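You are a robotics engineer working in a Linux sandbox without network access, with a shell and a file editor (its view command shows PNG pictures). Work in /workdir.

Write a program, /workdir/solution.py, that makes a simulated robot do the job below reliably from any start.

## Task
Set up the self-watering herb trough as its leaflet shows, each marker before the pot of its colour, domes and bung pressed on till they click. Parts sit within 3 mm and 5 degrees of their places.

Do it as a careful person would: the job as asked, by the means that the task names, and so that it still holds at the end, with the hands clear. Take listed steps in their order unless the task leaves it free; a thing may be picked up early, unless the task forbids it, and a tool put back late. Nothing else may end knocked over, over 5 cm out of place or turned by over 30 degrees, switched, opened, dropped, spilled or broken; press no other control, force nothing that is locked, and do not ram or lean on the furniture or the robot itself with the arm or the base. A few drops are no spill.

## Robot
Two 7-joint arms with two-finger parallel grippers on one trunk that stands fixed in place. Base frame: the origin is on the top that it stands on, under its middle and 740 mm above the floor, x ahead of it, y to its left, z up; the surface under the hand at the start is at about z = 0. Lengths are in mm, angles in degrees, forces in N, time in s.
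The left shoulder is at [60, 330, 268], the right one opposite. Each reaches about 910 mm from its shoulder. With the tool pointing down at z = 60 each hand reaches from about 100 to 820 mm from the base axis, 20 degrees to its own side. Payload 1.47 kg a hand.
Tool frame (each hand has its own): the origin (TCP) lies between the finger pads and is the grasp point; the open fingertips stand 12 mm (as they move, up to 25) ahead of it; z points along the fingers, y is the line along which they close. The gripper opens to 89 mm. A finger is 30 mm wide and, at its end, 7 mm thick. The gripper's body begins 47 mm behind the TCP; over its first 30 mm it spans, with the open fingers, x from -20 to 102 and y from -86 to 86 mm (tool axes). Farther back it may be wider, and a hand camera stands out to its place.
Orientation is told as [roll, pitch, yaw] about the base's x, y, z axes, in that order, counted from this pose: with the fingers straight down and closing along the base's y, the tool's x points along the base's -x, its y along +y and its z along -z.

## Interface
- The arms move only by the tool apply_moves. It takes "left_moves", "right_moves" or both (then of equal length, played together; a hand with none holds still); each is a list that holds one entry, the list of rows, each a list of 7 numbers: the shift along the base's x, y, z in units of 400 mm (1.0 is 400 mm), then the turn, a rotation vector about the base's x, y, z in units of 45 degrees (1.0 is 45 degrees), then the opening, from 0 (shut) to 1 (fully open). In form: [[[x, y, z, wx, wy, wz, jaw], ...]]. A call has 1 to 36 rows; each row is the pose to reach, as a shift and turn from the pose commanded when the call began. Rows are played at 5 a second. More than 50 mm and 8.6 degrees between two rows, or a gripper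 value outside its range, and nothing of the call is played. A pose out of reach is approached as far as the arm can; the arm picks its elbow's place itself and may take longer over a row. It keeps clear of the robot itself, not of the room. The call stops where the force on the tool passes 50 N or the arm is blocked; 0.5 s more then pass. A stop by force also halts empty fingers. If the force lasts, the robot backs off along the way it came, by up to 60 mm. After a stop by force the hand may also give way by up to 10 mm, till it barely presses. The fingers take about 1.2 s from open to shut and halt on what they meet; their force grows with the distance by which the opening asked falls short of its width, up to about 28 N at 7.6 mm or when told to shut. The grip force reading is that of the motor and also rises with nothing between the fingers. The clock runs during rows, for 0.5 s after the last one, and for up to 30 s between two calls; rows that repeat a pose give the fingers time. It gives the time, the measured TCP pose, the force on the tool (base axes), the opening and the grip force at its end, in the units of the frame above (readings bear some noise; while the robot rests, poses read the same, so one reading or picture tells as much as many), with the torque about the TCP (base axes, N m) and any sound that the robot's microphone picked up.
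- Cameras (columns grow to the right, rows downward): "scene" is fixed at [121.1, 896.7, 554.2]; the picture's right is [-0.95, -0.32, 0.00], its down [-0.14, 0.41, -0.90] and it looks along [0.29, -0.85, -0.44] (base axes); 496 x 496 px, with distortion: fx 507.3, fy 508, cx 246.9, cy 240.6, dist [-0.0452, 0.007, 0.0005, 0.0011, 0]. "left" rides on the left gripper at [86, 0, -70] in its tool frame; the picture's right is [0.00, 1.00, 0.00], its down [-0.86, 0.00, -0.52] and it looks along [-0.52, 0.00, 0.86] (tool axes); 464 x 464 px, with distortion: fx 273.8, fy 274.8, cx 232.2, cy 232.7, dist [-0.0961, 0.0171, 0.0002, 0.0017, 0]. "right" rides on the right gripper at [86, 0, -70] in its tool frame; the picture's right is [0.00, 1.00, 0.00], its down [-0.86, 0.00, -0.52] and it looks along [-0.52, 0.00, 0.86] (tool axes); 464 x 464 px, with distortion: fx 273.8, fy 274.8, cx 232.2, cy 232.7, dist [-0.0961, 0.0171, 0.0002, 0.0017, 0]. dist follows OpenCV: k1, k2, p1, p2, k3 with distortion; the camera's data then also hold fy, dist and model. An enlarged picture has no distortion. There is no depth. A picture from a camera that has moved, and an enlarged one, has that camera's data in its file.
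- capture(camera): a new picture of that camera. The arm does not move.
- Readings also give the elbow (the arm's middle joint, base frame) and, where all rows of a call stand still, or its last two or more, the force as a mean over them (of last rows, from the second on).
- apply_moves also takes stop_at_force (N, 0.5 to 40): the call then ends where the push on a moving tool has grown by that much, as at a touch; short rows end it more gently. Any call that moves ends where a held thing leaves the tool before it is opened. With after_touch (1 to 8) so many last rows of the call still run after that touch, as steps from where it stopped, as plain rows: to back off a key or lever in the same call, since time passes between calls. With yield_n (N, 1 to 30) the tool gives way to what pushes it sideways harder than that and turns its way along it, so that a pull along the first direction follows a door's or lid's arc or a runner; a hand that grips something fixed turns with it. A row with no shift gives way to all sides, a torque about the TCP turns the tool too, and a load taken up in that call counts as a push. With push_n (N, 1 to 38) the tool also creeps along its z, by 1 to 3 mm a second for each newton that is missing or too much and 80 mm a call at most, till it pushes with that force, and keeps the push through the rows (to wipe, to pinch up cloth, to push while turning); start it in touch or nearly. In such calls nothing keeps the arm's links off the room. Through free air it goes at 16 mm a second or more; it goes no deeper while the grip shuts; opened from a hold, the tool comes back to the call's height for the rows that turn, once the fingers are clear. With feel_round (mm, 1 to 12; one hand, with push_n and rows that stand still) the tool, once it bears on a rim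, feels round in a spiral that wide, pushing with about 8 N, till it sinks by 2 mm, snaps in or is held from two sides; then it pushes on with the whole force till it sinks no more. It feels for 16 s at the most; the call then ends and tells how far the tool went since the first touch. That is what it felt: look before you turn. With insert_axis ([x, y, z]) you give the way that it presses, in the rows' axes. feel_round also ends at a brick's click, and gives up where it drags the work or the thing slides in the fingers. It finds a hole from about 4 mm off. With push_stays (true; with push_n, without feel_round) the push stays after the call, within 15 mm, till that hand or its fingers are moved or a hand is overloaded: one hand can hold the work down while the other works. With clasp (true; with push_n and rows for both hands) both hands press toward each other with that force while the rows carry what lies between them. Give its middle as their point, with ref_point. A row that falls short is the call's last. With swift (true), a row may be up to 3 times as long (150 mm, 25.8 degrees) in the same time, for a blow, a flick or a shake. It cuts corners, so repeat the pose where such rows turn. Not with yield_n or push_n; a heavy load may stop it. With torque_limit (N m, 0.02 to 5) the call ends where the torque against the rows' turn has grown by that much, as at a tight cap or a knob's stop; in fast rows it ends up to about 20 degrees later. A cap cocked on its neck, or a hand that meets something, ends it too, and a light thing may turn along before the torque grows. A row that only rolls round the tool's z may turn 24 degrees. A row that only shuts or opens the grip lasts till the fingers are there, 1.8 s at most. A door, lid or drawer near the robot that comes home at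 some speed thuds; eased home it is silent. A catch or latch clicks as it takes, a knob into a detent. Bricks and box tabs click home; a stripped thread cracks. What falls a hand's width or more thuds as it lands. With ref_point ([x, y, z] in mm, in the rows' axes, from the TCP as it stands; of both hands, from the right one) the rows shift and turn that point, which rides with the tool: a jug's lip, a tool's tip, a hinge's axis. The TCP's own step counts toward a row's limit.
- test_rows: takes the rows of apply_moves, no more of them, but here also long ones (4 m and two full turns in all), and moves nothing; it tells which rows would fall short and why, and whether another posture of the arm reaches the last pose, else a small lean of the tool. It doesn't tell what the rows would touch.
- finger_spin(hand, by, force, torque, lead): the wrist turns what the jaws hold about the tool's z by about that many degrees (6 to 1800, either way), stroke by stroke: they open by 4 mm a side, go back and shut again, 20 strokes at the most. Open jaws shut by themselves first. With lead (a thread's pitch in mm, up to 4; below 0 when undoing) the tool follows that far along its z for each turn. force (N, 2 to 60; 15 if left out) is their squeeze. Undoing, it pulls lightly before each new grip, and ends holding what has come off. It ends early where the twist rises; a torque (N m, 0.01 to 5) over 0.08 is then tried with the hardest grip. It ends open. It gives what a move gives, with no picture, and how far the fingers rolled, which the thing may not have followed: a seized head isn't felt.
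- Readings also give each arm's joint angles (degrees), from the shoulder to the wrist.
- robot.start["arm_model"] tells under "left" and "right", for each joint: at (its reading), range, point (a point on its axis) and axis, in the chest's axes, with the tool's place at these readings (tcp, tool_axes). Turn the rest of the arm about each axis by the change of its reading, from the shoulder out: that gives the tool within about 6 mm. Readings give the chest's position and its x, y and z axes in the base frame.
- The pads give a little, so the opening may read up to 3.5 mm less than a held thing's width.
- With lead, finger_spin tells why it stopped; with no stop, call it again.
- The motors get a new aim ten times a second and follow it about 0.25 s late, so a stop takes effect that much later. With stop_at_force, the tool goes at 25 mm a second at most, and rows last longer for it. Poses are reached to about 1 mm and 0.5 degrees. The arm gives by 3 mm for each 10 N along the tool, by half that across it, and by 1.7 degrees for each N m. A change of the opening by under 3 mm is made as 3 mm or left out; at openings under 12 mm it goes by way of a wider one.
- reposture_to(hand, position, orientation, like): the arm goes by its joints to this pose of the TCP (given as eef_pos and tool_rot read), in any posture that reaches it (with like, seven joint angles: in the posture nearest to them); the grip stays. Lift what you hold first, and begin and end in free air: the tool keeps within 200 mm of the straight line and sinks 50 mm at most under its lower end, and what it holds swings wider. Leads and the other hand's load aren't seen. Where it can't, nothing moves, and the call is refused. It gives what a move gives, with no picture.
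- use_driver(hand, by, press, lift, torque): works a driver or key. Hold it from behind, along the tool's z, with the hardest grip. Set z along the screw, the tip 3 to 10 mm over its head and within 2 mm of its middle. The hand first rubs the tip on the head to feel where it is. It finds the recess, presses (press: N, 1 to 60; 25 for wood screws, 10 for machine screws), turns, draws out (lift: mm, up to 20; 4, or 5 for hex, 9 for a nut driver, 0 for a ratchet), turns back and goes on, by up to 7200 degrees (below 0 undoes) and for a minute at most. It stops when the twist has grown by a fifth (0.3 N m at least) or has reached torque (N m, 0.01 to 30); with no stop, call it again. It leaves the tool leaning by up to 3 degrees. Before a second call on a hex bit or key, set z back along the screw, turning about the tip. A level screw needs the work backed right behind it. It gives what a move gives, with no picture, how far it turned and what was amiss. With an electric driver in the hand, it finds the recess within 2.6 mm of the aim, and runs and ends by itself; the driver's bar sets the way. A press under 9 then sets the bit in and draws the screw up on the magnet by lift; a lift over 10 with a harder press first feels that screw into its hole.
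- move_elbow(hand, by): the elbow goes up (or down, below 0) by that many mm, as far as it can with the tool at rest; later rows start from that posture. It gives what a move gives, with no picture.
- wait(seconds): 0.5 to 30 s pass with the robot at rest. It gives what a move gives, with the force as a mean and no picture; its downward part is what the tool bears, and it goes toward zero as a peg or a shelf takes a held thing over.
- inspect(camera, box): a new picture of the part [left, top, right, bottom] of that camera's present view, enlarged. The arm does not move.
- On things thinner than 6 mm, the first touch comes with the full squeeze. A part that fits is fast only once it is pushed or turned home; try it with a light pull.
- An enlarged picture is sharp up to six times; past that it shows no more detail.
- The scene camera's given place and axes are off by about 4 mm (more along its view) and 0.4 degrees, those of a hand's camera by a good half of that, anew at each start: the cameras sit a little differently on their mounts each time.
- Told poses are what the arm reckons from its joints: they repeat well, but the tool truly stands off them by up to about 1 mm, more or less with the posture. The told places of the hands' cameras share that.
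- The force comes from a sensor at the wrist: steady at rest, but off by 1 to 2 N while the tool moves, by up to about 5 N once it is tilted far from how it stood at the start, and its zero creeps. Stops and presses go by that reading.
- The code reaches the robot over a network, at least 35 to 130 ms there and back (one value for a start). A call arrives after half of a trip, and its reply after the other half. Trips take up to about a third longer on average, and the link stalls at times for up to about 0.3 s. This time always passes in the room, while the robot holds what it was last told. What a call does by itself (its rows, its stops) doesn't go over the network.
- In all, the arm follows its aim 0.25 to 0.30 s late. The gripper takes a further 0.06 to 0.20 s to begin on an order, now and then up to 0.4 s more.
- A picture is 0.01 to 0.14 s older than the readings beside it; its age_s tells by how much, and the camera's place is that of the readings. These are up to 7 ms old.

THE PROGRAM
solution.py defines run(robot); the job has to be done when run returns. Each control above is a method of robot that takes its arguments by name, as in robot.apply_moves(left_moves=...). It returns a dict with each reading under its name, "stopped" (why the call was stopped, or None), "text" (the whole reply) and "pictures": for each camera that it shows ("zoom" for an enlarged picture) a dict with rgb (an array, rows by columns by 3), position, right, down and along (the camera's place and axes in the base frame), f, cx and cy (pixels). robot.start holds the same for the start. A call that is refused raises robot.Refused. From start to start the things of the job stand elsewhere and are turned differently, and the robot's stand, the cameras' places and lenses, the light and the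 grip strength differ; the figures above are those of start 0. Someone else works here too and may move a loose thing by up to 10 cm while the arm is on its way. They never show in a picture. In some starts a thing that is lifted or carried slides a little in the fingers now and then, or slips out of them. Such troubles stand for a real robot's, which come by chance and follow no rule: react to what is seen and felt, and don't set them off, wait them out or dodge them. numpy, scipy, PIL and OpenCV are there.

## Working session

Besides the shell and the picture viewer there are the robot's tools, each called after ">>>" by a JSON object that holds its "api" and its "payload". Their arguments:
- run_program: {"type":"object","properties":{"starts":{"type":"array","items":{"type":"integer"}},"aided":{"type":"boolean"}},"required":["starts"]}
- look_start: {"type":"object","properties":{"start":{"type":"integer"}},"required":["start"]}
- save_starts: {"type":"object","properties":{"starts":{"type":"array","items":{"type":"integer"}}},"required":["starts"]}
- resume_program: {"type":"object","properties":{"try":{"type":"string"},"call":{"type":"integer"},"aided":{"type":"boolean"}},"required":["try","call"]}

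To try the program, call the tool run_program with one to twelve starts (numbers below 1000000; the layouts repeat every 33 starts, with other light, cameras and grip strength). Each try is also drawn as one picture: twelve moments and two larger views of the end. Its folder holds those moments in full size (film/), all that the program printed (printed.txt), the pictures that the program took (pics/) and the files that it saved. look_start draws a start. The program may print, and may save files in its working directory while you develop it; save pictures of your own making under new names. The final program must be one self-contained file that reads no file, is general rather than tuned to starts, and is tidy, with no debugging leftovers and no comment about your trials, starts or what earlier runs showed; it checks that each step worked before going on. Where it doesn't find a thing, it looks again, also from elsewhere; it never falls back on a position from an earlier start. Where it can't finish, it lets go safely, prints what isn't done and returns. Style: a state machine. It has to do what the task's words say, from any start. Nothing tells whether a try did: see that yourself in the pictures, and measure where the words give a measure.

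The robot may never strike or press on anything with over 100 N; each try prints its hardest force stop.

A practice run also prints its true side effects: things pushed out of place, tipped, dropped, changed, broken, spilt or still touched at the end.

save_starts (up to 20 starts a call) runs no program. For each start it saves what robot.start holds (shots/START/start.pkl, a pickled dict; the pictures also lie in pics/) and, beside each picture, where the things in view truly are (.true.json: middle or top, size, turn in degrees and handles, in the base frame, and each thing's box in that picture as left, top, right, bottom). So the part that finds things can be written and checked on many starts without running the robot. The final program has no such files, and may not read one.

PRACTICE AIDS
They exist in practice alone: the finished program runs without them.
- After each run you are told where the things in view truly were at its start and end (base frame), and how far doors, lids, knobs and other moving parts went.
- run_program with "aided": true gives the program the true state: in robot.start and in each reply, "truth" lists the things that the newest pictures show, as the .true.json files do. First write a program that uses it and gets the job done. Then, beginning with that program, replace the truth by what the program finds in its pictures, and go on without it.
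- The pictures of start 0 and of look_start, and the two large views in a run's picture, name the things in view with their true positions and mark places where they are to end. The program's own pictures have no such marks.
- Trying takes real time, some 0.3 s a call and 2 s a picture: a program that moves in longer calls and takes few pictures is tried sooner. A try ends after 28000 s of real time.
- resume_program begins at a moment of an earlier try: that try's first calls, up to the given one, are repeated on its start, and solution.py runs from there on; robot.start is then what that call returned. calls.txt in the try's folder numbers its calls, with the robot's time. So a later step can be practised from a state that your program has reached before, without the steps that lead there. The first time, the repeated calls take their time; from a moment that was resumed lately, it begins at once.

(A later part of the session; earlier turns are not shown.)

```bash
cd /workdir; cat src/70_find.py src/75_fit.py
```

```text
# ---------------------------------------------------------------- finding things on the table

TABLE = ((-60, -820), (760, 820))
TONE_AXES = np.array([[1 / 3, 1 / 3, 1 / 3], [1, -1, 0], [0.5, 0.5, -1]], np.float32)

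# Log colours against the table's wood (lightness, red over green, yellow over blue), and spreads.
TONES = {
    "wood": ((0.0, 0.0, 0.0), (0.7, 0.07, 0.11)),
    "trough": ((-0.05, -0.26, -0.48), (0.6, 0.11, 0.13)),
    "deck": ((0.1, -0.17, -0.37), (0.5, 0.07, 0.09)),
    "leaflet": ((0.25, -0.12, -0.23), (0.5, 0.07, 0.10)),
    "wick": ((0.58, -0.16, -0.33), (0.35, 0.12, 0.15)),
    "float": ((-0.35, 0.8, 0.3), (0.6, 0.45, 0.35)),
    "bung": ((-0.8, -0.16, -0.35), (0.35, 0.11, 0.15)),
    "dome": ((-0.15, -0.56, -0.19), (0.45, 0.25, 0.16)),
    "glass": ((0.15, -0.19, -0.24), (0.35, 0.07, 0.08)),
    "basil": ((-0.3, 0.42, 0.42), (0.6, 0.27, 0.30)),
    "mint": ((-0.3, -0.75, -0.55), (0.6, 0.45, 0.28)),
    "thyme": ((-0.15, 0.03, 0.75), (0.6, 0.14, 0.50)),
}


def circle(radius, z):
    return ring(0, 0, z, radius, 4)[:, :3]


def border(length, width, z):
    return frame(0, 0, z, length, width, 0, 8)[:, :3]


def stripe(xs, z):
    return [on_leaflet(x, z) for x in xs]


# Points of each kind that show its colour, and points round it that don't.
PATTERNS = {
    "trough": (border(298, 112, RIM), border(330, 144, RIM)),
    "deck": (border(274, 88, PLATE), border(310, 124, PLATE)),
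    "leaflet": (sum((stripe(range(-195, 196, 15), z) for z in (20, 70, 120)), []),
                stripe(range(-195, 196, 30), -20)
                + sum((stripe((-255, -240, -225, 225, 240, 255), z) for z in (20, 70, 120)), [])),
    "wick": (circle(2.5, 70), circle(17, 70)),
    "float": (np.vstack([circle(2, 87), circle(2, 70), circle(2, 47)]), circle(17, 87)),
    "bung": (circle(9, 20), circle(24, 20)),
    "dome": (circle(3, 58), circle(17, 58)),
    "pot": (circle(27.5, 47), np.vstack([circle(12, 47), circle(44, 47)])),
    "marker": (line((-21, 0, 47), (21, 0, 47))[:, :3], border(72, 44, 47)),
}


def peaks_of(scores, span, least):
    peaks = np.argwhere((scores >= cv2.dilate(scores, np.ones((span, span)))) & (scores > least))
    return sorted(map(tuple, peaks), key=lambda peak: -scores[peak])


class Chart:
    """The colours that several views show on level planes over the table."""

    def __init__(self, views, feet):
        self.views, self.planes = views, {}
        self.tones = [self.tones_of(view) for view in views]
        self.clear = [self.clear_of(view) for view in views]
        self.table = self.table_top(feet)

    @staticmethod
    def tones_of(view):
        tones = np.log(view.rgb.astype(np.float32) + 5) @ TONE_AXES.T
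        spots = box_points((60, -620, 0), (600, 620, 0), 12)
        seen = sample(tones, view.project(spots[view.shows(spots)])[None])[0]
        warmth = seen[:, 1] + seen[:, 2]
        wood = np.abs(warmth - np.percentile(warmth, 75)) < 0.07
        return tones - np.median(seen[wood], 0)

    @staticmethod
    def clear_of(view):
        """Where the hand doesn't hide the table."""
        pixels = np.dstack(np.meshgrid(*(np.arange(1.5, n, 4) for n in view.size)))
        clear = view.shows(view.on_level(pixels, 0), 1).reshape(pixels.shape[:2])
        clear = cv2.erode(clear.astype(np.float32), np.ones((3, 3)), borderValue=0)
        return cv2.resize(clear, tuple(view.size.tolist()))

    def table_top(self, feet):
        """A mask of the table: all within the largest stretch of wood but the robot's feet."""
        wood = cv2.erode((self.evidence("wood", 0, 6) > 0.4).astype(np.uint8), np.ones((2, 2)))
        outlines, _ = cv2.findContours(wood, cv2.RETR_EXTERNAL, cv2.CHAIN_APPROX_SIMPLE)
        top = np.zeros(wood.shape, np.float32)
        cv2.fillConvexPoly(top, cv2.convexHull(max(outlines, key=cv2.contourArea)), 1)
        for foot in feet:
            cv2.circle(top, ((foot - TABLE[0]) / 6).round().astype(int)[::-1].tolist(), 17, 0, -1)
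        return top

    def plane(self, z, cell):
        """For each view the tones of the plane's cells, and how much they count."""
        if (z, cell) not in self.planes:
            x, y = np.meshgrid(*(np.arange(a, b, cell) for a, b in zip(*TABLE)), indexing="ij")
            points, layers = np.dstack([x, y, np.full(x.shape, z)]), []
            for view, tones, clear in zip(self.views, self.tones, self.clear):
                uv = view.project(points)
                steep = unit(view.eye - points)[..., 2]
                inside = ((uv > 0) & (uv < view.size - 1)).all(-1)
                weight = sample(clear, uv) * inside * np.maximum(steep - 0.55, 0)
                layers.append((sample(tones, uv).astype(np.float16), weight.astype(np.float16)))
            self.planes[z, cell] = layers
        return self.planes[z, cell]

    def evidence(self, tone, z, cell):
        middle, spread = np.array(TONES[tone], np.float32)
        total, count = np.float32(0), np.float32(0.06)
        for tones, weight in self.plane(z, cell):
            off = (((tones - middle) / spread) ** 2).sum(-1)
            total, count = total + weight / (1 + off ** 3), count + weight.astype(np.float32)
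        return total / count

    def candidates(self, kind, tone):
        """The poses in which the kind's pattern matches best, with their scores."""
        inside, outside = (np.array(points, float) for points in PATTERNS[kind.name])
        points = np.vstack([inside, outside])
        weights = np.r_[np.full(len(inside), 1 / len(inside)), np.full(len(outside), -1 / len(outside))]
        cell, turn = (6, 3) if kind.size[0] > 100 else (3, 12)
        half = int(norm(points[:, :2]).max() / cell) + 1
        levels = {z: self.evidence(tone, z, cell) for z in set(points[:, 2])}
        table = cv2.resize(self.table, levels[points[0, 2]].shape[::-1])
        yaws, scores = np.arange(0, kind.period or 1, turn), []
        for yaw in yaws:
            i, j = (apply(standing(0, 0, 0, yaw), points)[:, :2].T / cell).round().astype(int) + half
            score = 0
            for z, evidence in levels.items():
                kernel = np.zeros((2 * half + 1,) * 2, np.float32)
                np.add.at(kernel, (i, j), weights * (points[:, 2] == z))
                score = score + cv2.filter2D(evidence * table, -1, kernel, borderType=cv2.BORDER_CONSTANT)
            scores.append(score)
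        best, which = np.max(scores, 0), np.argmax(scores, 0)
        peaks = peaks_of(best, 11, 0.1)
        foot = IN_HOLDER if kind in IN_BLOCKS else 0
        return [(standing(*(TABLE[0] + cell * np.array(p)), foot, yaws[which[p]]), best[p]) for p in peaks]

    def patches(self, tone, radius):
        """The middles of the patches of that tone and about that size, at any height, best first."""
        levels = np.arange(5, 95, 14)
        scores = np.array([cv2.GaussianBlur(e, (0, 0), radius / 5) - cv2.GaussianBlur(e, (0, 0), radius / 1.5)
                           for e in (self.evidence(tone, z, 3) for z in levels)])
        best = scores.max(0) * cv2.resize(self.table, scores.shape[:0:-1])
        return [(np.array([*(TABLE[0] + 3 * np.array(p)), levels[scores[:, p[0], p[1]].argmax()]], float), best[p])
                for p in peaks_of(best, 25, 0.06)]

    def confirm(self, kind, T):
        """Fits the kind's outline near the pose; returns the pose and how well the edges agree."""
        body = apply(T, part_points(kind))
        worth = [v.shows(body).mean() * (unit(v.eye - T[:3, 3])[2] - 0.5) for v in self.views]
        views = [self.views[k] for k in np.argsort(worth)[::-1][:4] if worth[k] > 0.4 * max(worth)]
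        if not views:
            return T, 0.0
        turns = (0, 180) if kind is DECK else (0,)
        turns = [t + d for t in turns for d in ((-2, 0, 2) if kind.period else (0,))]
        big = kind.size[0] > 100
        T, _ = search(views, kind.shape, [moved(T, turn=(0, 0, t)) for t in turns],
                      15 if big else 4, 3 if big else 2)
        T, _ = refine(views, kind.shape, T, (4, 4, 0, 0, 0, 4 if kind.period else 0), (4, 3, 2))
        return T, match(views, kind.shape, T, 2)

    def find(self, kind, herb, count, taken, ghosts=()):
        """Up to count things of the kind, clear of those already found and of earlier mistakes."""
        ranked = []
        free = ((T, colour) for T, colour in self.candidates(kind, herb or kind.name)
                if not any(overlap(Part(kind, T), other) for other in taken)
                and (kind is not LEAFLET or T[:2, 1] @ unit(T[:2, 3]) > 0.5))
        for T, colour in itertools.islice(free, 3 * count + 3):
            T, edges = self.confirm(kind, T)
            note("candidate", kind, herb, T, colour, edges)
            if edges > 0.15 and colour * edges > 0.07 and all(gap(T, G) > 5 for G in ghosts):
                ranked.append((colour * edges, Part(kind, T, herb)))
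        found = []
        for _, part in sorted(ranked, key=lambda entry: -entry[0]):
            if not any(overlap(part, other) for other in found):
                found.append(part)
        return found[:count]


def overlap(a, b):
    """Whether the middle of one thing lies on the other."""
    return any((np.abs(apply(inv(p.pose), q.pose[:3, 3])[:2]) < np.array(p.kind.size[:2]) + 8).all()
               for p, q in ((a, b), (b, a)))


# ---------------------------------------------------------------- how a part sits in its seat

def fit_deck(views, level):
    """The deck's pose, where an end or a side of it may lie on the trough's rim."""
    axes, rise = level[:3, :3], UP * (RIM - LEDGE) / 2
    starts = [level] + [moved(level, rise, axes @ turn)
                        for turn in ((0, 2.6, 0), (0, -2.6, 0), (7, 0, 0), (-7, 0, 0))]
    T, _ = search(views, DECK.shape, starts, 6, 1)
    return refine(views, DECK.shape, T, (3, 3, 2, 1, 1, 3))[0]


def fit_lean(views, home):
    """The pose of a marker that stands in its slot and may lean."""
    axes = home[:3, :3]
    starts = [moved(home, turn=axes[:, 0] * lean, pivot=ROCKER) for lean in np.arange(-9, 9.1, 0.75)]
    T, _ = search(views, MARKER.shape, starts, 1.5, 0.75, [axes[:, 0]])
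    return refine(views, MARKER.shape, T, (0.7, 0.1, 0.15, 4, 0.5, 1.5), (0.8, 0.6, 0.5), axes=axes,
                  pivot=ROCKER)[0]


# ---------------------------------------------------------------- how a fallen part lies

TILTS = {WICK: (0, 45, 75, 90), FLOAT: (0, 45, 75, 90), BUNG: (0, 90, 180), POT: (0, 25, 79, 100),
         MARKER: (0, 70, 90, 110), DOME: (0, 25, 90, 113, 133, 160)}


def ways_to_lie(kind, yaw):
    """Sets of like turns in which the part may have come to rest; a deck keeps about its yaw."""
    if kind is DECK:
        return [[rotvec((0, 0, yaw + turn)) @ rotvec((roll, pitch, 0))
                 for turn in range(-24, 25, 6) for pitch in (0, -10, 10)] for roll in (0, -22, 22, -45, 45)]
    return [[rotvec((0, 0, turn)) @ rotvec((tilt, 0, 0))
             for turn in range(0, 360 if tilt % 180 or kind.period else 1, 10)] for tilt in TILTS[kind]]


def fit_freely(views, kind, T):
    """Fits a pose that may be off by some millimetres and some ten degrees, in any way."""
    for step in (2.4, 2.4, 1.2, 1.2):
        angle = step * (1.25 if kind is DECK else 2.5)
        starts = [moved(T, turn=t, pivot=kind.middle) for t in angle * np.r_[[0 * UP], np.eye(3), -np.eye(3)]]
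        T, _ = search(views, kind.shape, starts, 2 * step, step, np.diag([1, 1, 2]))
    return refine(views, kind.shape, T, (3, 3, 5, 5, 5, 5), pivot=kind.middle)[0]


def fits_near(views, screens, kind, spot):
    """Poses in which a part may lie near the spot, each with how well the edges agree."""
    reach, step = (77, 7) if kind is DECK else (32, 4)
    shifts = box_points((-reach, -reach, 0), (reach, reach, 28 if kind is DECK else 44), step) * (1, 1, 3)
    screened, fits = [view.behind(screens) for view in views], []
    for turns in ways_to_lie(kind, yaw_of(spot)):
        rough = []
        for turn in turns:
            T = pose((*spot[:2, 3], 4), turn) @ pose(-kind.middle)
            scores = sum(agreement(view, kind.shape, T, shifts, step / 2.5, 64)[0] for view in views)
            rough.append((scores.max(), moved(T, shifts[scores.argmax()])))
        for _, T in sorted(rough, key=lambda entry: -entry[0])[:3]:
            T = fit_freely(screened, kind, T)
            shown, whole = (sum(len(v.trace(kind.shape, T)[0]) for v in vs) for vs in (screened, views))
            lowest = apply(T, kind.shape.edges[:, :3])[:, 2].min()
            if lowest > -4:
                score = match(screened, kind.shape, T) * min(1, 2.2 * shown / (whole + 1))
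                fits.append((raised(T, -lowest) if lowest < 2.5 else T, score))
    return sorted(fits, key=lambda fit: -fit[1])
```

```bash
cd /workdir; sed -n 1,300p src/80_job.py
```

```text
# ---------------------------------------------------------------- the job

# Radius, bearing (outward) and height round the arm's own shoulder.
PARK, TUCK = (400, 45, 400), (380, 115, 400)
LOOKOUTS = ([PARK, (460, 10, 400), (460, -35, 400), (290, -45, 400), (290, 25, 400)],
            [(300, 75, 360), (520, 35, 380), (400, -10, 360), (400, -55, 360), (260, -10, 340)])
SEARCH_ORDER = (TROUGH, DECK, LEAFLET, POT, DOME, FLOAT, BUNG, MARKER, WICK)
TRIES, AIMS, SURVEYS, REVIEWS = 7, 4, 16, 4
ROCKER, UPRIGHT = (0, 0, 6), 2.8    # a marker rocks about this point in its slot; the lean it may have


def around(kind, T, margin):
    a, b, _, height = kind.size
    return apply(T, box_points((-a - margin, -b - margin, 0), (a + margin, b + margin, height), 400))


class Job:
    """A state machine: each state is a method that returns the next one."""

    def __init__(self, robot):
        self.link = Link(robot)
        self.arms = [Arm(self.link, "left"), Arm(self.link, "right")]
        self.steps, self.loose, self.fixtures, self.ghosts = leaflet_steps(), [], [], []
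        self.trough = self.step = self.plan = self.part = self.arm = None
        self.held = self.gripped = None     # the part's pose in the tool's frame: seen, and as taken
        self.surveys = self.reviews = self.aims = self.clicks = 0

    # what is known

    @property
    def deck(self):
        return self.steps[0].part

    def seated(self):
        return [step.part for step in self.steps if step.part]

    def beneath(self, step):
        """The step whose part this one's part goes over."""
        lower = {DOME: POT, POT: WICK}.get(step.kind)
        return next((s for s in self.steps if s.kind is lower and gap(s.seat, step.seat) < 1), None)

    def base(self):
        return (self.deck or self.trough).pose

    def target(self):
        return self.base() @ self.plan.seat

    def place_deck(self, T):
        """The trough and all that is in it go with the deck."""
        self.trough.pose = T @ inv(self.steps[0].seat)
        for step in self.steps:
            if step.part:
                step.part.pose = T if step.kind is DECK else T @ step.seat

    def level_trough(self):
        self.place_deck(standing(*self.trough.pose[:2, 3], LEDGE, yaw_of(self.trough.pose)))

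    def feet(self):
        return np.array([arm.shoulder[:2] for arm in self.arms] + [(0, 0)])

    def room(self, arm, but=None):
        prisms = [post(arm.shoulder[:2], 62, 330), post(arm.far_shoulder[:2], 85, 700),
                  post((0, 0), 47, 70), post((0, 0), 30, 700), *self.fixtures]
        parts = [p for p in (self.trough, *self.loose, *self.seated()[1:]) if p not in (None, but)]
        return Room(prisms + [prism for p in parts for prism in prisms_of(p)])

    def rooms(self, but):
        return {arm: self.room(arm, but) for arm in self.arms}

    def holding(self):
        width = self.plan.width
        return max(width - 5, width / 2) < self.arm.read("opening") < width + 3

    # planning

    def plans(self, step):
        plans = [plan for p in self.loose if (p.kind, p.herb) == (step.kind, step.herb)
                 for plan in plans_for(self.rooms(p), p, self.base(), step.seat)]
        return sorted(plans, key=lambda plan: plan.cost + 3 * step.failed.count(plan.way))

    def feasible(self, plan):
        take, leave = plan.part.pose @ plan.grasp, self.base() @ plan.seat @ plan.grasp
        self.make_way(plan.arm, take, leave)
        if plan.arm.leaning:
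            self.park(plan.arm)
        return plan.arm.reaches([take, leave], leave[2, 3] + plan.part.kind.travel + 60)

    # getting about

    def travel(self, arm, T):
        points = hand_points(arm.jaw)
        if arm is self.arm and self.held is not None:
            points = np.vstack([points, apply(self.held, part_points(self.part.kind))])
        return arm.play(best_route(arm, self.room(arm), T, points))

    def park(self, arm, places=(PARK, TUCK)):
        if arm.leaning or all(norm((arm.tool - arm.lookout(*p))[:3, 3]) > 20 for p in places):
            self.travel(arm, arm.lookout(*places[0]))
            if arm is not self.arm or self.held is None:
                arm.reposture(arm.lookout(*places[0]))

    def make_way(self, arm, *poses):
        """Parks the other arm, farther back if one of the poses lies near its shoulder."""
        near = any(norm(T[:2, 3] - arm.far_shoulder[:2]) < 300 for T in poses)
        self.park(self.arms[arm is self.arms[0]], (TUCK,) if near else (PARK, TUCK))

    def bring(self, arm, T):
        """Moves the hand to the pose; tells whether it got there."""
        self.make_way(arm, T)
        return not self.travel(arm, T) or not self.travel(arm, T)

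    def lower(self, T, travel, proud):
        """Sinks the held part till it bears, feeling for the way in; tells whether it is home."""
        arm = self.arm

        def height():
            return (arm.tool @ self.held - T)[2, 3]

        seat = T @ inv(self.held)
        above = raised(seat, travel + 6)
        arm.play(between(arm.asked, above, 5) + between(above, raised(seat, -5), 2.5), stop_at_force=11)
        note("in", (arm.tool @ self.held - T)[:3, 3])
        if self.holding() and height() > proud:
            arm.play([arm.asked], push_n=10, feel_round=3, insert_axis=[0, 0, -1])
            if 2 < height() < travel - 3:
                arm.move(raised(arm.asked, -height() - 4), 2.5, stop_at_force=11)
            note("in", (arm.tool @ self.held - T)[:3, 3])
        if self.holding() and -4 < height() < proud and gap(arm.tool @ self.held, T) < 5:
            return True
        arm.move(raised(arm.asked, travel + 10 - height()), 8)
        return False

    def let_go(self):
        self.held = None
        self.arm.grip(max(self.plan.width + 8, 13))
        self.arm.move(raised(self.arm.asked, 65), 20)

    # seeing

    def screens(self, arm, part=None):
        """What may hide the part from that arm's camera."""
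        screens = []
        if part:
            others = [p for p in [self.trough, *self.loose, *self.seated()] if p is not part]
            screens = [(p.kind.shape, p.pose) for p in others if gap(p.pose, part.pose) < 220]
        if part in self.loose and part.kind in IN_BLOCKS:
            screens.append((HOLDER, part.pose))
        if arm is self.arm and self.held is not None and part is not self.part:
            screens.append((self.part.kind.shape, arm.tool @ self.held))
        return screens

    def fit(self, view, part, reach, pivot=(0, 0, 0)):
        """Measures a part that stands about where it is thought to; None if it isn't there."""
        kind, views = part.kind, [view.behind(self.screens(self.arm, part))]
        turns = np.array([0, -1, 1, -2, 2]) * reach / 5 if kind.period else (0,)
        starts = [moved(part.pose, turn=(0, 0, t), pivot=pivot) for t in turns]
        T, _ = search(views, kind.shape, starts, reach, max(1.0, reach / 12))
        tilt = 1.0 if kind in IN_BLOCKS else 0.2
        T, share = refine(views, kind.shape, T, (3, 3, 0.8, 4 if kind is MARKER else tilt, tilt,
                                                 3 if kind.period else 0),
                          prior=part.pose, axes=part.pose[:3, :3], pivot=pivot)
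        score = match(views, kind.shape, T)
        note("sight", kind, views, T, part.pose, score, share)
        return T if share > 0.45 and score > 0.35 else None

    def gone(self, view, part):
        """Whether the view shows the part's place without the part."""
        view = view.behind(self.screens(self.arm, part))
        if len(view.trace(part.kind.shape, part.pose)[0]) < 30:
            return False
        score = search([view], part.kind.shape, [part.pose], 2, 1)[1]
        note("there", part.kind, score)
        return score < 0.3

    def sight(self, part):
        """Looks at a part, more widely if it isn't where it was."""
        for reach in (6, 20):
            T = self.fit(self.arm.look(around(part.kind, part.pose, reach + 2)), part, reach)
            if T is not None:
                part.pose = T
                return True
        return False

    def sight_trough(self):
        """Measures the trough from above, with the hand turned as for the deck."""
        arm, facing = self.arm, yaw_of(self.target() @ self.plan.grasp)
        arm.jaw = 0
        self.level_trough()
        self.bring(arm, viewpoint(apply(self.trough.pose, (0, 0, RIM)), facing, 290))
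        found = self.sight(self.trough)
        self.level_trough()
        return found

    def sight_seat(self, view, seat, reach):
        """Measures the deck round the seat."""
        self.level_trough()
        T = self.fit(view, self.deck, reach, (*seat[:2, 3], PLATE))
        if T is not None:
            self.place_deck(T)
        return T is not None

    def sight_held(self, view):
        """Measures how the part sits in the fingers, where it may have slid."""
        kind, tool = self.part.kind, self.arm.tool
        if self.plan.edge_on:
            return self.holding()
        views, shape = [view.behind(self.screens(self.arm, self.part))], kind.shape
        prior, axes = tool @ self.gripped, tool[:3, :3]
        pads = apply(inv(self.gripped), (0, 0, fingertip(self.plan.width) - 8))
        twist, across = 1.0 if kind.period else 0, np.cross(axes[:, 1], UP)
        T, _ = search(views, shape, [prior], 2.25, 0.75, [across])
        T, share = refine(views, shape, T, (1.0, 0.4, 0.5, 0.5, 1.2, twist), prior=prior, axes=axes,
                          pivot=pads)
        score = match(views, shape, T)
        starts = [moved(prior, -6 * UP, axes[:, 1] * t, pads) for t in range(-12, 13, 3)]
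        slid, _ = search(views, shape, starts, (5, 10), 1.25, [across, UP])
        slid, slid_share = refine(views, shape, slid, (2.5, 0.4, 4, 0.5, 4, twist), axes=axes, pivot=pads)
        slid_score = match(views, shape, slid)
        note("slid", kind, views, slid, prior, slid_score, slid_share)
        if slid_score > score + 0.07:
            T, share, score = slid, slid_share, slid_score
        note("held", kind, views, T, prior, score, share)
        if share < 0.4 or score < 0.3:
            return False
        self.held = inv(tool) @ T
        if T is slid:
            self.gripped = self.held
        return True

    def look_at_held(self):
        return self.arm.look(around(self.part.kind, self.arm.tool @ self.held, 12))

    def look_at_seat(self, seat, *more):
        if self.deck is None:
            return self.arm.look()
        spot = self.deck.pose @ standing(*seat[:2, 3], PLATE)
        return self.arm.look(np.vstack([apply(spot, box_points((-42, -42, 0), (42, 42, 0), 90)), *more]))

    def examine(self, part, seat):
        """Measures a part in its seat. True if it sits well, False if not, None if it isn't there."""
        kind = part.kind
        view = self.look_at_seat(seat, around(kind, self.base() @ seat, 8))
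        if kind is not DECK:
            self.sight_seat(view, seat, 2)
        home = part.pose = self.base() @ seat
        T = self.fit(view, part, 6)
        if T is None:
            return None
        if kind is DECK:
            T = fit_deck([view], T)
        off = apply(inv(home), apply(T, kind.hold)) - kind.hold
        if kind is MARKER:
            T = fit_lean([view.behind(self.screens(self.arm, part))], home)
        note("off", off, tilt_of(inv(home) @ T), kind, T)
        part.pose = T
        return (norm(off[:2]) < 4 and off[2] < kind.proud
                and tilt_of(inv(home) @ T) < (1.2 if kind is DECK else UPRIGHT))

    def visit(self, step):
        """Examines the part of a finished step from where it shows best, then from elsewhere."""
        part, options = step.part, []
        top = apply(part.pose, (0, 0, part.kind.size[3]))
        points = apply(part.pose, part_points(part.kind))
        for arm, facing in itertools.product(self.arms, range(0, 360, 20)):
            T = viewpoint(top, facing, 210)
            eye, hidden = (T @ MOUNT)[:3, 3], np.zeros(len(points), bool)
            for shape, S in self.screens(arm, part):
                hidden |= shape.hides(apply(inv(S), points), apply(inv(S), eye))
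            cost = (arm.strain(T) + 4 * hidden.mean() + (arm is not self.arm)
                    + abs(arm.polar(T)[2] - arm.polar(arm.tool)[2]) / 300
                    + 2 * (part.kind is MARKER) * abs(T[:3, 0] @ part.pose[:3, 0]))
            options.append((cost, facing, arm, T))
        options.sort(key=lambda option: option[0])
        others = [option for option in options if abs(wrap(option[1] - options[0][1])) > 50]
        for _, _, self.arm, T in (options[0], others[0]):
            self.bring(self.arm, T)
            sits = self.examine(part, step.seat)
            if sits:
                break
        return sits

    def take_stock(self, views):
        """Finds the trough, the leaflet and all loose parts; tells whether all were there."""
        chart, found, complete = Chart(views, self.feet()), [], True
        wanted = [(TROUGH, ""), (LEAFLET, "")] + [
            (step.kind, step.herb) for step in self.steps
            if not step.part and not (step is self.step and self.held is not None)]
        inside = [p for p in self.loose if p not in self.ghosts
                  and self.trough and overlap(p, self.trough)]
        for p in inside:
            wanted.remove((p.kind, p.herb))
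        for kind, herb in sorted(dict.fromkeys(wanted), key=lambda w: SEARCH_ORDER.index(w[0])):
            ghosts = [p.pose for p in self.ghosts if p.kind is kind]
            parts = chart.find(kind, herb, wanted.count((kind, herb)), found, ghosts)
            found += parts
            complete &= len(parts) == wanted.count((kind, herb))
        self.loose = inside + [p for p in found if p.kind not in (TROUGH, LEAFLET)]
        self.fixtures += [prism for p in found for prism in fixed_prisms(p)]
        for p in found:
            if p.kind is TROUGH:
```

```bash
cd /workdir; sed -n 300,560p src/80_job.py
```

```text
            if p.kind is TROUGH:
                front = yaw_of(self.trough.pose) if self.trough else -90
                p.pose = standing(*p.pose[:3, 3], front + wrap(yaw_of(p.pose) - front, 180))
                self.trough = p
                self.level_trough()
        note("stock", found, complete)
        return complete

    # states: finding and choosing

    def begin(self):
        for arm in sorted(self.arms, key=lambda arm: -arm.side * arm.tool[1, 3]):
            if not arm.reposture(arm.lookout(*PARK)):
                self.park(arm)
            arm.grip(JAW)
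            if not arm.calibrate():
                self.travel(arm, arm.lookout(300, 60, 300))
                arm.calibrate()
                self.park(arm)
        return self.survey

    def survey(self):
        self.surveys += 1
        views = []
        for lookouts in LOOKOUTS:
            for arm in sorted(self.arms, key=lambda arm: arm is not self.arm):
                if arm is not self.arm or self.held is None:
                    arm.grip(0)
                for lookout in lookouts:
                    self.bring(arm, arm.lookout(*lookout))
                    views.append(arm.look().behind(self.screens(arm)))
                    note("survey", arm, views[-1])
            if self.take_stock(views):
                break
        if self.trough is None or self.surveys > SURVEYS:
            return self.finish
        return self.choose if self.held is None else self.carry

    def choose(self):
        todo = [step for step in self.steps if not step.part]
        if not todo:
            return self.review
        if todo[0].tries >= TRIES:
            return self.finish
        self.step = todo[0]
        self.step.tries += 1
        plans = self.plans(self.step)
        if not plans:
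            return self.survey
        for plan in plans[:12]:
            if plan.cost < 100 and self.feasible(plan):
                self.plan, self.arm, self.part = plan, plan.arm, plan.part
                return self.locate
        self.ghosts.append(plans[0].part)
        return self.survey

    def locate(self):
        arm, part = self.arm, self.part
        if part.kind is DECK and not self.sight_trough():
            return self.survey
        arm.jaw = JAW if part.kind is DECK else self.plan.width + 16
        T = raised(part.pose @ self.plan.grasp, 170 if part.kind is DECK else 65)
        if self.plan.edge_on:
            T = min((moved(T, T[:3, 1] * side) for side in (-60, 60)),
                    key=lambda T: arm.strain(T) + self.room(arm).crowding(apply(T, hand_points(20)), 20, 1))
        if not self.bring(arm, T):
            self.step.failed += (self.plan.way,)
            return self.choose
        if self.sight(part):
            return self.take
        self.ghosts.append(part)
        return self.survey

    # states: moving a part

    def take(self):
        arm, part, kind = self.arm, self.part, self.part.kind
        arm.jaw = self.plan.width + 16
        if tilt_of(part.pose) < (10 if self.plan.edge_on else 2.5):
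            pivot = ROCKER if self.plan.edge_on else kind.hold
            part.pose = standing(*apply(part.pose, pivot), yaw_of(part.pose)) @ inv(pose(pivot))
        T = part.pose @ self.plan.grasp
        if (arm.move(raised(T, kind.size[3] - kind.hold[2] + 6))
                or self.gone(arm.look(around(kind, part.pose, 4)), part)
                or arm.move(T, stop_at_force=8)):
            return self.back_off
        arm.grip(self.plan.width - 9)
        if not self.holding():
            return self.back_off
        self.held = inv(arm.tool) @ part.pose
        self.held[1, 3] -= apply(self.held, kind.hold)[1]
        self.gripped, self.aims, self.clicks = self.held, 0, self.link.clicks
        self.loose.remove(part)
        return self.lift

    def lift(self):
        T = self.arm.asked
        if self.arm.move(raised(T, 25), 8, settle=0) or self.arm.move(raised(T, 70)):
            return self.check_grip
        return self.carry if self.sight_held(self.look_at_held()) else self.check_grip

    def carry(self):
        kind, target = self.part.kind, self.target()
        tallest = max([RIM] + [p.pose[2, 3] + p.kind.size[3] for p in self.seated()])
        rise = max(kind.travel + 55, tallest + 10 - target[2, 3])
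        arrived = self.bring(self.arm, raised(target @ inv(self.held), rise))
        return self.aim if arrived and self.holding() else self.check_grip

    def aim(self):
        seat, lower = self.plan.seat, self.beneath(self.step)
        view = self.look_at_seat(seat, around(self.part.kind, self.target(), 0)[::2])
        if self.deck is None:
            if self.gone(view, self.trough):
                return self.put_back
        elif not (self.sight_seat(view, seat, 6) or self.sight_seat(view, seat, 20)):
            return self.survey
        if lower and self.gone(view, lower.part):
            return self.put_back
        if not self.sight_held(self.look_at_held()):
            return self.check_grip
        if self.arm.move(raised(self.target() @ inv(self.held), self.part.kind.travel + 8)):
            return self.check_grip
        return self.insert

    def insert(self):
        kind = self.part.kind
        view = self.look_at_seat(self.plan.seat, around(kind, self.arm.tool @ self.held, 4))
        if not self.sight_held(view):
            return self.check_grip
        if kind in IN_BLOCKS:
            self.sight_seat(view, self.plan.seat, 1)
        if self.lower(self.target(), kind.travel, kind.travel - 3.5 if self.plan.edge_on else kind.proud):
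            return self.release
        return self.put_back if kind is DECK and self.holding() else self.check_grip

    def release(self):
        self.let_go()
        if self.part.kind is DECK:
            self.sight_trough()
        return self.verify

    def verify(self):
        sits = self.examine(self.part, self.plan.seat)
        if sits is None:
            return self.survey
        if not sits:
            self.loose.append(self.part)
            return self.choose
        return self.press if self.part.kind.clicks and self.link.clicks == self.clicks else self.done

    def press(self):
        part = self.part
        self.arm, T = plan_press(self.rooms(part), apply(part.pose, (0, 0, part.kind.size[3])), self.arm)
        arm = self.arm
        self.loose.append(part)
        arm.grip(0)
        self.bring(arm, raised(T, 15))
        self.loose.remove(part)
        arm.move(raised(T, -5), 3, stop_at_force=4)
        for force in (15, 24, 32, 38, 38):
            if self.link.clicks == self.clicks:
                arm.play([arm.asked] * 6, push_n=force)
        arm.asked = arm.tool
        arm.move(raised(arm.asked, 75), 25)
        self.step.tries += 1
        if self.link.clicks > self.clicks:
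            return self.done
        return self.verify if self.step.tries < TRIES else self.finish

    def done(self):
        self.step.part = self.part
        if self.part.kind is DECK:
            self.place_deck(self.part.pose)
        return self.choose

    # states: when something goes amiss

    def check_grip(self):
        self.arm.play([self.arm.asked])
        self.aims += 1
        if not self.holding():
            return self.back_off
        return self.carry if self.aims < AIMS else self.put_back

    def back_off(self):
        """The hand is empty."""
        self.held = None
        self.arm.grip(self.plan.width + 16)
        self.arm.move(raised(self.arm.asked, 70))
        return self.survey

    def set_down(self):
        """Returns the held part to where it was taken from."""
        self.bring(self.arm, raised(self.part.pose @ inv(self.held), 70))
        for _ in range(3):
            if not self.holding() or self.lower(self.part.pose, 18, 10):
                break
        else:
            self.arm.move(raised(self.arm.asked, -40), 4, stop_at_force=8)
        self.let_go()
        self.loose.append(self.part)

    def put_back(self):
        self.set_down()
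        self.step.failed += (self.plan.way,)
        lower = self.beneath(self.step)
        return self.survey if lower and self.reopen(lower) else self.choose

    def reopen(self, step):
        """Takes a finished step up again, and those beneath it, if its part no longer sits well."""
        part, sits = step.part, self.visit(step)
        if sits:
            return False
        step.part = None
        if sits is not None:
            self.loose.append(part)
        elif self.beneath(step):
            self.reopen(self.beneath(step))
        return True

    # states: the end

    def review(self):
        self.reviews += 1
        shown = [step for step in self.steps if step.kind in (FLOAT, BUNG, MARKER, DOME)]
        amiss = [step for step in sorted(shown, key=lambda s: s.seat[0, 3]) if self.reopen(step)]
        if not amiss or self.reviews >= REVIEWS:
            return self.finish
        return self.choose

    def finish(self):
        if self.held is not None:
            self.set_down()
        for arm in sorted(self.arms, key=lambda arm: arm is not self.arm):
            self.park(arm)
        left = [str(step) for step in self.steps if not step.part]
        print("Not done: " + ", ".join(left) if left else "The herb trough is set up.")
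        return None


def run(robot):
    job = Job(robot)
    state = job.begin
    while state:
        try:
            state = state()
        except robot.Refused as refusal:
            print(f"The robot refused a call: {refusal}")
            state = None if state == job.finish else job.finish
```

```bash
cd /workdir; cat dev/hooks.py dev/build.sh dev/rs.sh dev/at.sh dev/sec.sh dev/drop.py; cat /tmp/t4.py; cat dev/fall.py
```

```text
# ======== dev hooks
import pickle, time, traceback
np.set_printoptions(precision=1,suppress=True,linewidth=220)
LOG=[]; MOVES=[]; OV=[]; TRUTH=[None]; JOB=[None]; TXT=[]; SUM=[]
def say(*a): TXT.append(' '.join(map(str,a)))
def _draw(v,items):
    im=np.ascontiguousarray(v.rgb[:,:,::-1]).copy()
    for sh,T,c in items:
        for u in v.trace(sh,T)[1]: cv2.circle(im,tuple(int(x) for x in u*8),5,c,-1,cv2.LINE_AA,3)
    return im
def _d(a,b): return f"{a[:3,3]-b[:3,3]} {turn_between(b,a)}"
KINDS_=[TROUGH,DECK,WICK,FLOAT,BUNG,POT,MARKER,DOME,LEAFLET]
NAMES={'stoneware trough':TROUGH,'trough deck':DECK,'wick stick':WICK,'level float':FLOAT,'filler bung':BUNG,'seedling dome':DOME,'herb trough leaflet':LEAFLET}
def _kind(n): return NAMES.get(n) or (POT if n.endswith('seedling pot') else MARKER if n.endswith('marker') else None)
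def _true(kind,T):
    c=apply(T,(0,0,kind.size[3]/2)); tt=[t for t in TRUTH[0] or [] if _kind(t['name']) is kind]
    if not tt: return None,''
    t=min(tt,key=lambda t:norm(c-t['centre'])); return t,f" TRUE err {c-t['centre']} tilt {tilt_of(T):.1f}/{t['tilt']}"
SEEN=set(); LEAN={}
def note(tag,*a):
    if tag in('sight','held','slid'):
        kind,views,T,guess,score,share=a; v=views[0]; t,e=_true(kind,T); j=JOB[0]
        if tag!='slid':
            im=_draw(v,[(kind.shape,T,(255,0,255))]); cv2.putText(im,f"{len(OV)} {tag} {kind.name} {score:.2f} {share:.2f}",(3,14),0,.5,(0,255,255),1)
            cv2.imwrite(f'ov_{len(OV):03d}.jpg',im); OV.append(0)
            LOG.append(dict(tag=tag,kind=kind.name,n=len(OV)-1,T=T,guess=guess,truth=t,tool=j.arm.tool,width=j.plan.width,views=[(v.picture,v.camera,[(next((k.name for k in KINDS_ if k.shape is s),None) or s.boxes,t) for s,t in v.screens])]))
        say(f"   {tag} {kind.name} #{len(OV)-1} at {T[:3,3]} d {_d(T,guess)} sc {score:.2f} sh {share:.2f}{e}")
        if tag=='held' and norm(apply(T,kind.hold)-apply(guess,kind.hold))>2.5: SUM.append(f"slide{norm(apply(T,kind.hold)-apply(guess,kind.hold)):.0f}/{norm(turn_between(T,guess)):.0f}")
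    elif tag=='survey': LOG.append(dict(tag=tag,hand=a[0].name,pic=a[1].picture,camera=a[1].camera,tool=a[0].tool,truth=TRUTH[0]))
    elif tag=='candidate': pass
    elif tag=='there':
        say(f"   there {a[0].name} {a[1]:.2f}")
        if a[1]<0.42: SUM.append(f"there-{a[0].name}{a[1]:.2f}")
    elif tag=='off':
        off,tilt,kind,T=a; t,e=_true(kind,T); say(f"   off {kind.name} {off} tilt {tilt:.1f}{e}")
        if kind is MARKER and (tilt>2 or (t and t['tilt']>2)): SUM.append(f"lean{tilt:.0f}/{t and t['tilt']}")
    elif tag=='stock': say('   stock',a[1],*[f"{p.herb}{p.kind.name}({p.pose[0,3]:.0f},{p.pose[1,3]:.0f},{yaw_of(p.pose):.0f})" for p in a[0]]); a[1] or SUM.append('incomplete')
    else: say('  ',tag,*[_d(x,np.eye(4)) if getattr(x,'shape',0)==(4,4) else x for x in a])
_play=Arm.play
def play(self,poses,settle=2,**o):
    poses=list(poses); s=self.tool; r=_play(self,poses,settle,**o); l=self.link.last
    MOVES.append((self.name,s,poses[-1],self.tool,o,r,self.read('ft_force'),self.read('moment'),self.read('joint angles')))
    extra=[x for x in l['text'].split('\n') if not x.startswith(('left_','right_','chest','clock','head pan','truth')) and 'joints allow' not in x and x.strip()]
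    if 'feel_round' in o: SUM.append('feel')
    if r and not o and not (r=='fell short' and len(MOVES)>1 and 'push_n' in MOVES[-2][4]): SUM.append('['+r[:60]+']')
    if VERBOSE or r or extra or o: say(f"     {self.name[0]} {l['clock']} n{len(poses)} {o or ''} err {_d(self.tool,poses[-1])} F {self.read('ft_force')} op {self.read('opening')} {self.read('gripper_force')}",*[x[:230] for x in extra])
    return r
Arm.play=play
class Spy:
    def __init__(self,r): self.r=r
    def __getattr__(self,k):
        f=getattr(self.r,k)
        if k not in('capture','inspect','test_rows'): return f
        def g(**a):
            x=f(**a)
            if k=='test_rows': say('   test',x['text'][:300])
            else:
                TRUTH[0]=x.get('truth')
                for t in TRUTH[0] or []:
                    if t['name'].endswith('marker') and 66<t['centre'][2]<73 and LEAN.get(t['name'])!=t['tilt']: LEAN[t['name']]=t['tilt']; say('   MARKER',t['name'],t['centre'],t['tilt'],x.get('clock'))
                    key=(t['name'],*np.round(np.array(t['centre'])/20))
                    if t.get('tilt',0)>35 and key not in SEEN: SEEN.add(key); say('   LYING',t['name'],t['centre'],t['tilt']); SUM.append(f"LYING({t['name']},{t['centre']},{t['tilt']})")
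            return x
        return g
NORMAL={'begin':'survey','survey':'choose','choose':'locate review','locate':'take','take':'lift','lift':'carry','carry':'aim','aim':'insert','insert':'release','release':'verify','verify':'done press','press':'done','done':'choose','review':'finish','finish':'None','straighten':'release'}
def run(robot):
    job=JOB[0]=Job(Spy(robot)); state=job.begin; t0=time.time()
    try:
        while state:
            name=state.__name__; state=state(); nxt=state.__name__ if state else 'None'
            if nxt=='locate':
                G=job.plan.grasp; say(f"== {job.step} t={job.link.last['clock']} {job.arm.name} cost {job.plan.cost:.2f} w {job.plan.width} lean {np.degrees(np.arcsin(-G[2,0])):.0f} polar {job.arm.polar(job.part.pose@G).round()} {job.arm.polar(job.target()@G).round()} q {job.arm.read('joint angles').round()}")
                SUM.append('|'+(job.step.herb[:1]+job.step.kind.name[:2])+(f"(c{job.plan.cost:.0f})" if job.plan.cost>4 else ''))
            elif nxt not in NORMAL.get(name,''): say(f'  >>> {name} -> {nxt} t={job.link.last["clock"]}'); SUM.append(f'{name}>{nxt}')
    except Exception: say(traceback.format_exc()); print(traceback.format_exc()[-900:])
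    pickle.dump(LOG,open('log.pkl','wb')); pickle.dump(MOVES,open('moves.pkl','wb')); open('log.txt','w').write('\n'.join(TXT)+'\n')
    print(' '.join(SUM),'leans',list(LEAN.values()),'real',round(time.time()-t0))
#!/bin/bash
# usage: build.sh AIDED VERBOSE [extra.py]
cd /workdir; cat src/[0-9]*.py > solution.py
echo -e "\nAIDED=$1; VERBOSE=$2; TAILPAD=0" >> solution.py; cat dev/hooks.py $3 >> solution.py; python -m py_compile solution.py
#!/bin/bash
# usage: rs.sh DONE STOP [extra code]
cd /workdir; (echo "SURVEYS=5; DONE=$1; STOP=$2"; cat dev/resume.py; echo "$3") > /tmp/x3.py; dev/build.sh 1 0 /tmp/x3.py
#!/bin/bash
# usage: at.sh run regex -> call number at which that step began
t=$(grep "^==" /workdir/runs/$1/log.txt | grep -m1 "$2" | sed -E 's/.* t=([0-9.]+).*/\1/'); awk -v t=$t '$2<=t+0.01{n=$1} END{print n}' /workdir/runs/$1/calls.txt
#!/bin/bash
# usage: sec.sh run regex [maxlines]  - prints the log sections whose header matches
awk -v p="$2" '/^==/{on=($0~p)} on' /workdir/runs/$1/log.txt | grep -v '^   slid' | sed -E 's/ +/ /g; s/\[ /[/g; s/the force on the tool changed by as much as was asked.*/touch/' | cut -c1-${4:-230} | head -${3:-60}

rng=np.random.default_rng()
def close_views(job,point,radius,height):
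    opts=[]
    for arm in job.arms:
        b=heading(point[:2]-arm.shoulder[:2])
        for mid in range(-60,61,20):
            P=[viewpoint(point,b+mid+s,height) for s in (-95,0,95)]
            opts.append((sum(arm.strain(T) for T in P)+abs(mid)/200,arm,P))
    _,arm,P=min(opts,key=lambda o:o[0]); job.arm=arm; V=[]
    arm.jaw=0
    for T in P:
        job.bring(arm,T); v=arm.look(box_points(point-(radius,radius,10),point+(radius,radius,10),900)); V.append((v.picture,v.camera,arm.tool,TRUTH[0]))
    return V
def drop_run(robot,which):
    job=JOB[0]=Job(Spy(robot)); job.begin(); job.survey(); state=job.choose; dropped=[]
    def go(stop):
        state=job.choose
        for _ in range(40):
            if state.__name__ in stop: return state
            state=state()
    if 'deck' not in which:
        go(['done'])()
    steps=job.steps; job.steps=[steps[0]]
    for s in [s for s in steps if s.kind.name in which]:
        job.steps=[steps[0],s] if s.kind is not DECK else [s]
        job.take_stock_=None
        st=go(['carry','survey','finish'])
        if st is None or st.__name__!='carry':
            job.held=None; job.arm.move(raised(job.arm.asked,80)); continue
        arm=job.arm; kind=s.kind
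        T=raised(job.target()@inv(job.held),kind.travel+55); job.make_way(arm,T)
        pts=np.vstack([hand_points(arm.jaw),apply(job.held,part_points(kind))])
        way=best_route(arm,job.room(arm),T,pts)
        k=int(len(way)*rng.choice([0.0,0.15,0.3,0.5,0.7,0.85] if kind is not DECK else [0.3,0.45,0.6,0.75]))
        tip=moved(way[k],turn=np.r_[rng.normal(0,1,2),0]*(14 if kind is not DECK else 3))
        arm.play(way[:k+1]+between(way[k],tip,30),settle=0)
        at=(arm.tool@job.held)[:3,3]
        job.held=None; arm.jaw=min(JAW,job.plan.width+25); arm.play([moved(T_,turn=turn_between(way[k],tip)) for T_ in way[k+1:k+3]]+[] or [arm.asked]); arm.move(raised(arm.asked,60))
        dropped.append((s,at))
    job.steps=steps
    n0=len(LOG); seen={}
    for lookouts in LOOKOUTS[:1]:
        for arm in job.arms:
            arm.grip(0)
            for lookout in lookouts:
                job.bring(arm,arm.lookout(*lookout)); v=arm.look(); note('survey',arm,v)
                for t in TRUTH[0]: seen[(t['name'],*t['centre'])]=t
    out=dict(survey=LOG[n0:],truth=list(seen.values()),close=[],trough=job.trough.pose,fixtures=job.fixtures,first=LOG[:10])
    for t in seen.values():
        kind=_kind(t['name'])
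        if kind in(None,TROUGH,LEAFLET) or kind.name not in which: continue
        print(t['name'],t['centre'],t['tilt'],end='; ')
        if (t['tilt']>3 or kind is DECK) and t['centre'][2]>-10:
            out['close'].append((t,close_views(job,np.array(t['centre'])+rng.normal(0,6,3),*((190,300) if kind is DECK else (70,190)))))
    pickle.dump(out,open('drop.pkl','wb'))
    for arm in job.arms: job.park(arm)
def run(robot):
    try: drop_run(robot,WHICH)
    except Exception: print(traceback.format_exc()[-1200:])
    open('log.txt','w').write('\n'.join(TXT)+'\n')
import sys; sys.path.insert(0,"/workdir/dev")
from fall import *
rng=np.random.default_rng(1)
for r in sys.argv[1:]:
    D=load_drop(r)
    for i,(t0,V,tr) in enumerate(D['close']):
        k=kind_of(t0['name']); t=min([t for t in tr if t['name']==t0['name']],key=lambda t:norm(np.array(t['centre'])-t0['centre']))
        spot=standing(*(np.array(t['centre'][:2])+rng.uniform(-1,1,2)*(55 if k is DECK else 20)),0,t['yaw']+rng.uniform(-20,20))
        c=time.time(); F=fits_near(V,[],k,spot); T,sc=F[0]; e=apply(T,k.middle)-t['centre']; dt=tilt_of(T)-t['tilt']
        if k in(WICK,FLOAT): dt=abs(tilt_of(T)-90)-abs(t['tilt']-90)
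        out=''
        if i%2==0 and k is not DECK:
            for k2 in (WICK,BUNG,MARKER):
                if k2 is not k: F2=fits_near(V,[],k2,spot); out+=f" {k2.name} {F2[0][1] if F2 else 0:.2f}"
        print(r[-3:],i,k.name,t['tilt'],e.round(1),round(dt,1),round(sc,2),round(time.time()-c),'BAD'*int(norm(e)>4 or abs(dt)>6),'| false',out,flush=True)
import sys,time; sys.path.insert(0,'/workdir/dev')
import dv
from data import *
dv.note=lambda *a:None
def load_drop(r):
    D=pickle.load(open(f'/workdir/runs/{r}/drop.pkl','rb'))
    D['views']=[View(l['pic'],l['camera'],[(fing(0),l['tool'])]) for l in D['survey']]
    D['firstviews']=[View(l['pic'],l['camera'],[(fing(0),l['tool'])]) for l in D['first']]
    D['close']=[(t,[View(p,c,[(fing(0),T)]) for p,c,T,_ in V],V[1][3]) for t,V in D['close']]
    return D
FEET=np.array([(60,330),(60,-330),(0,0)])
def tone_of(n): return next((h for h in HERBS if h in n),None) or kind_of(n).name
def like(tones,tone):
    m,s=np.array(TONES[tone],np.float32); off=(((tones-m)/s)**2).sum(-1); return 1/(1+off**3)
```

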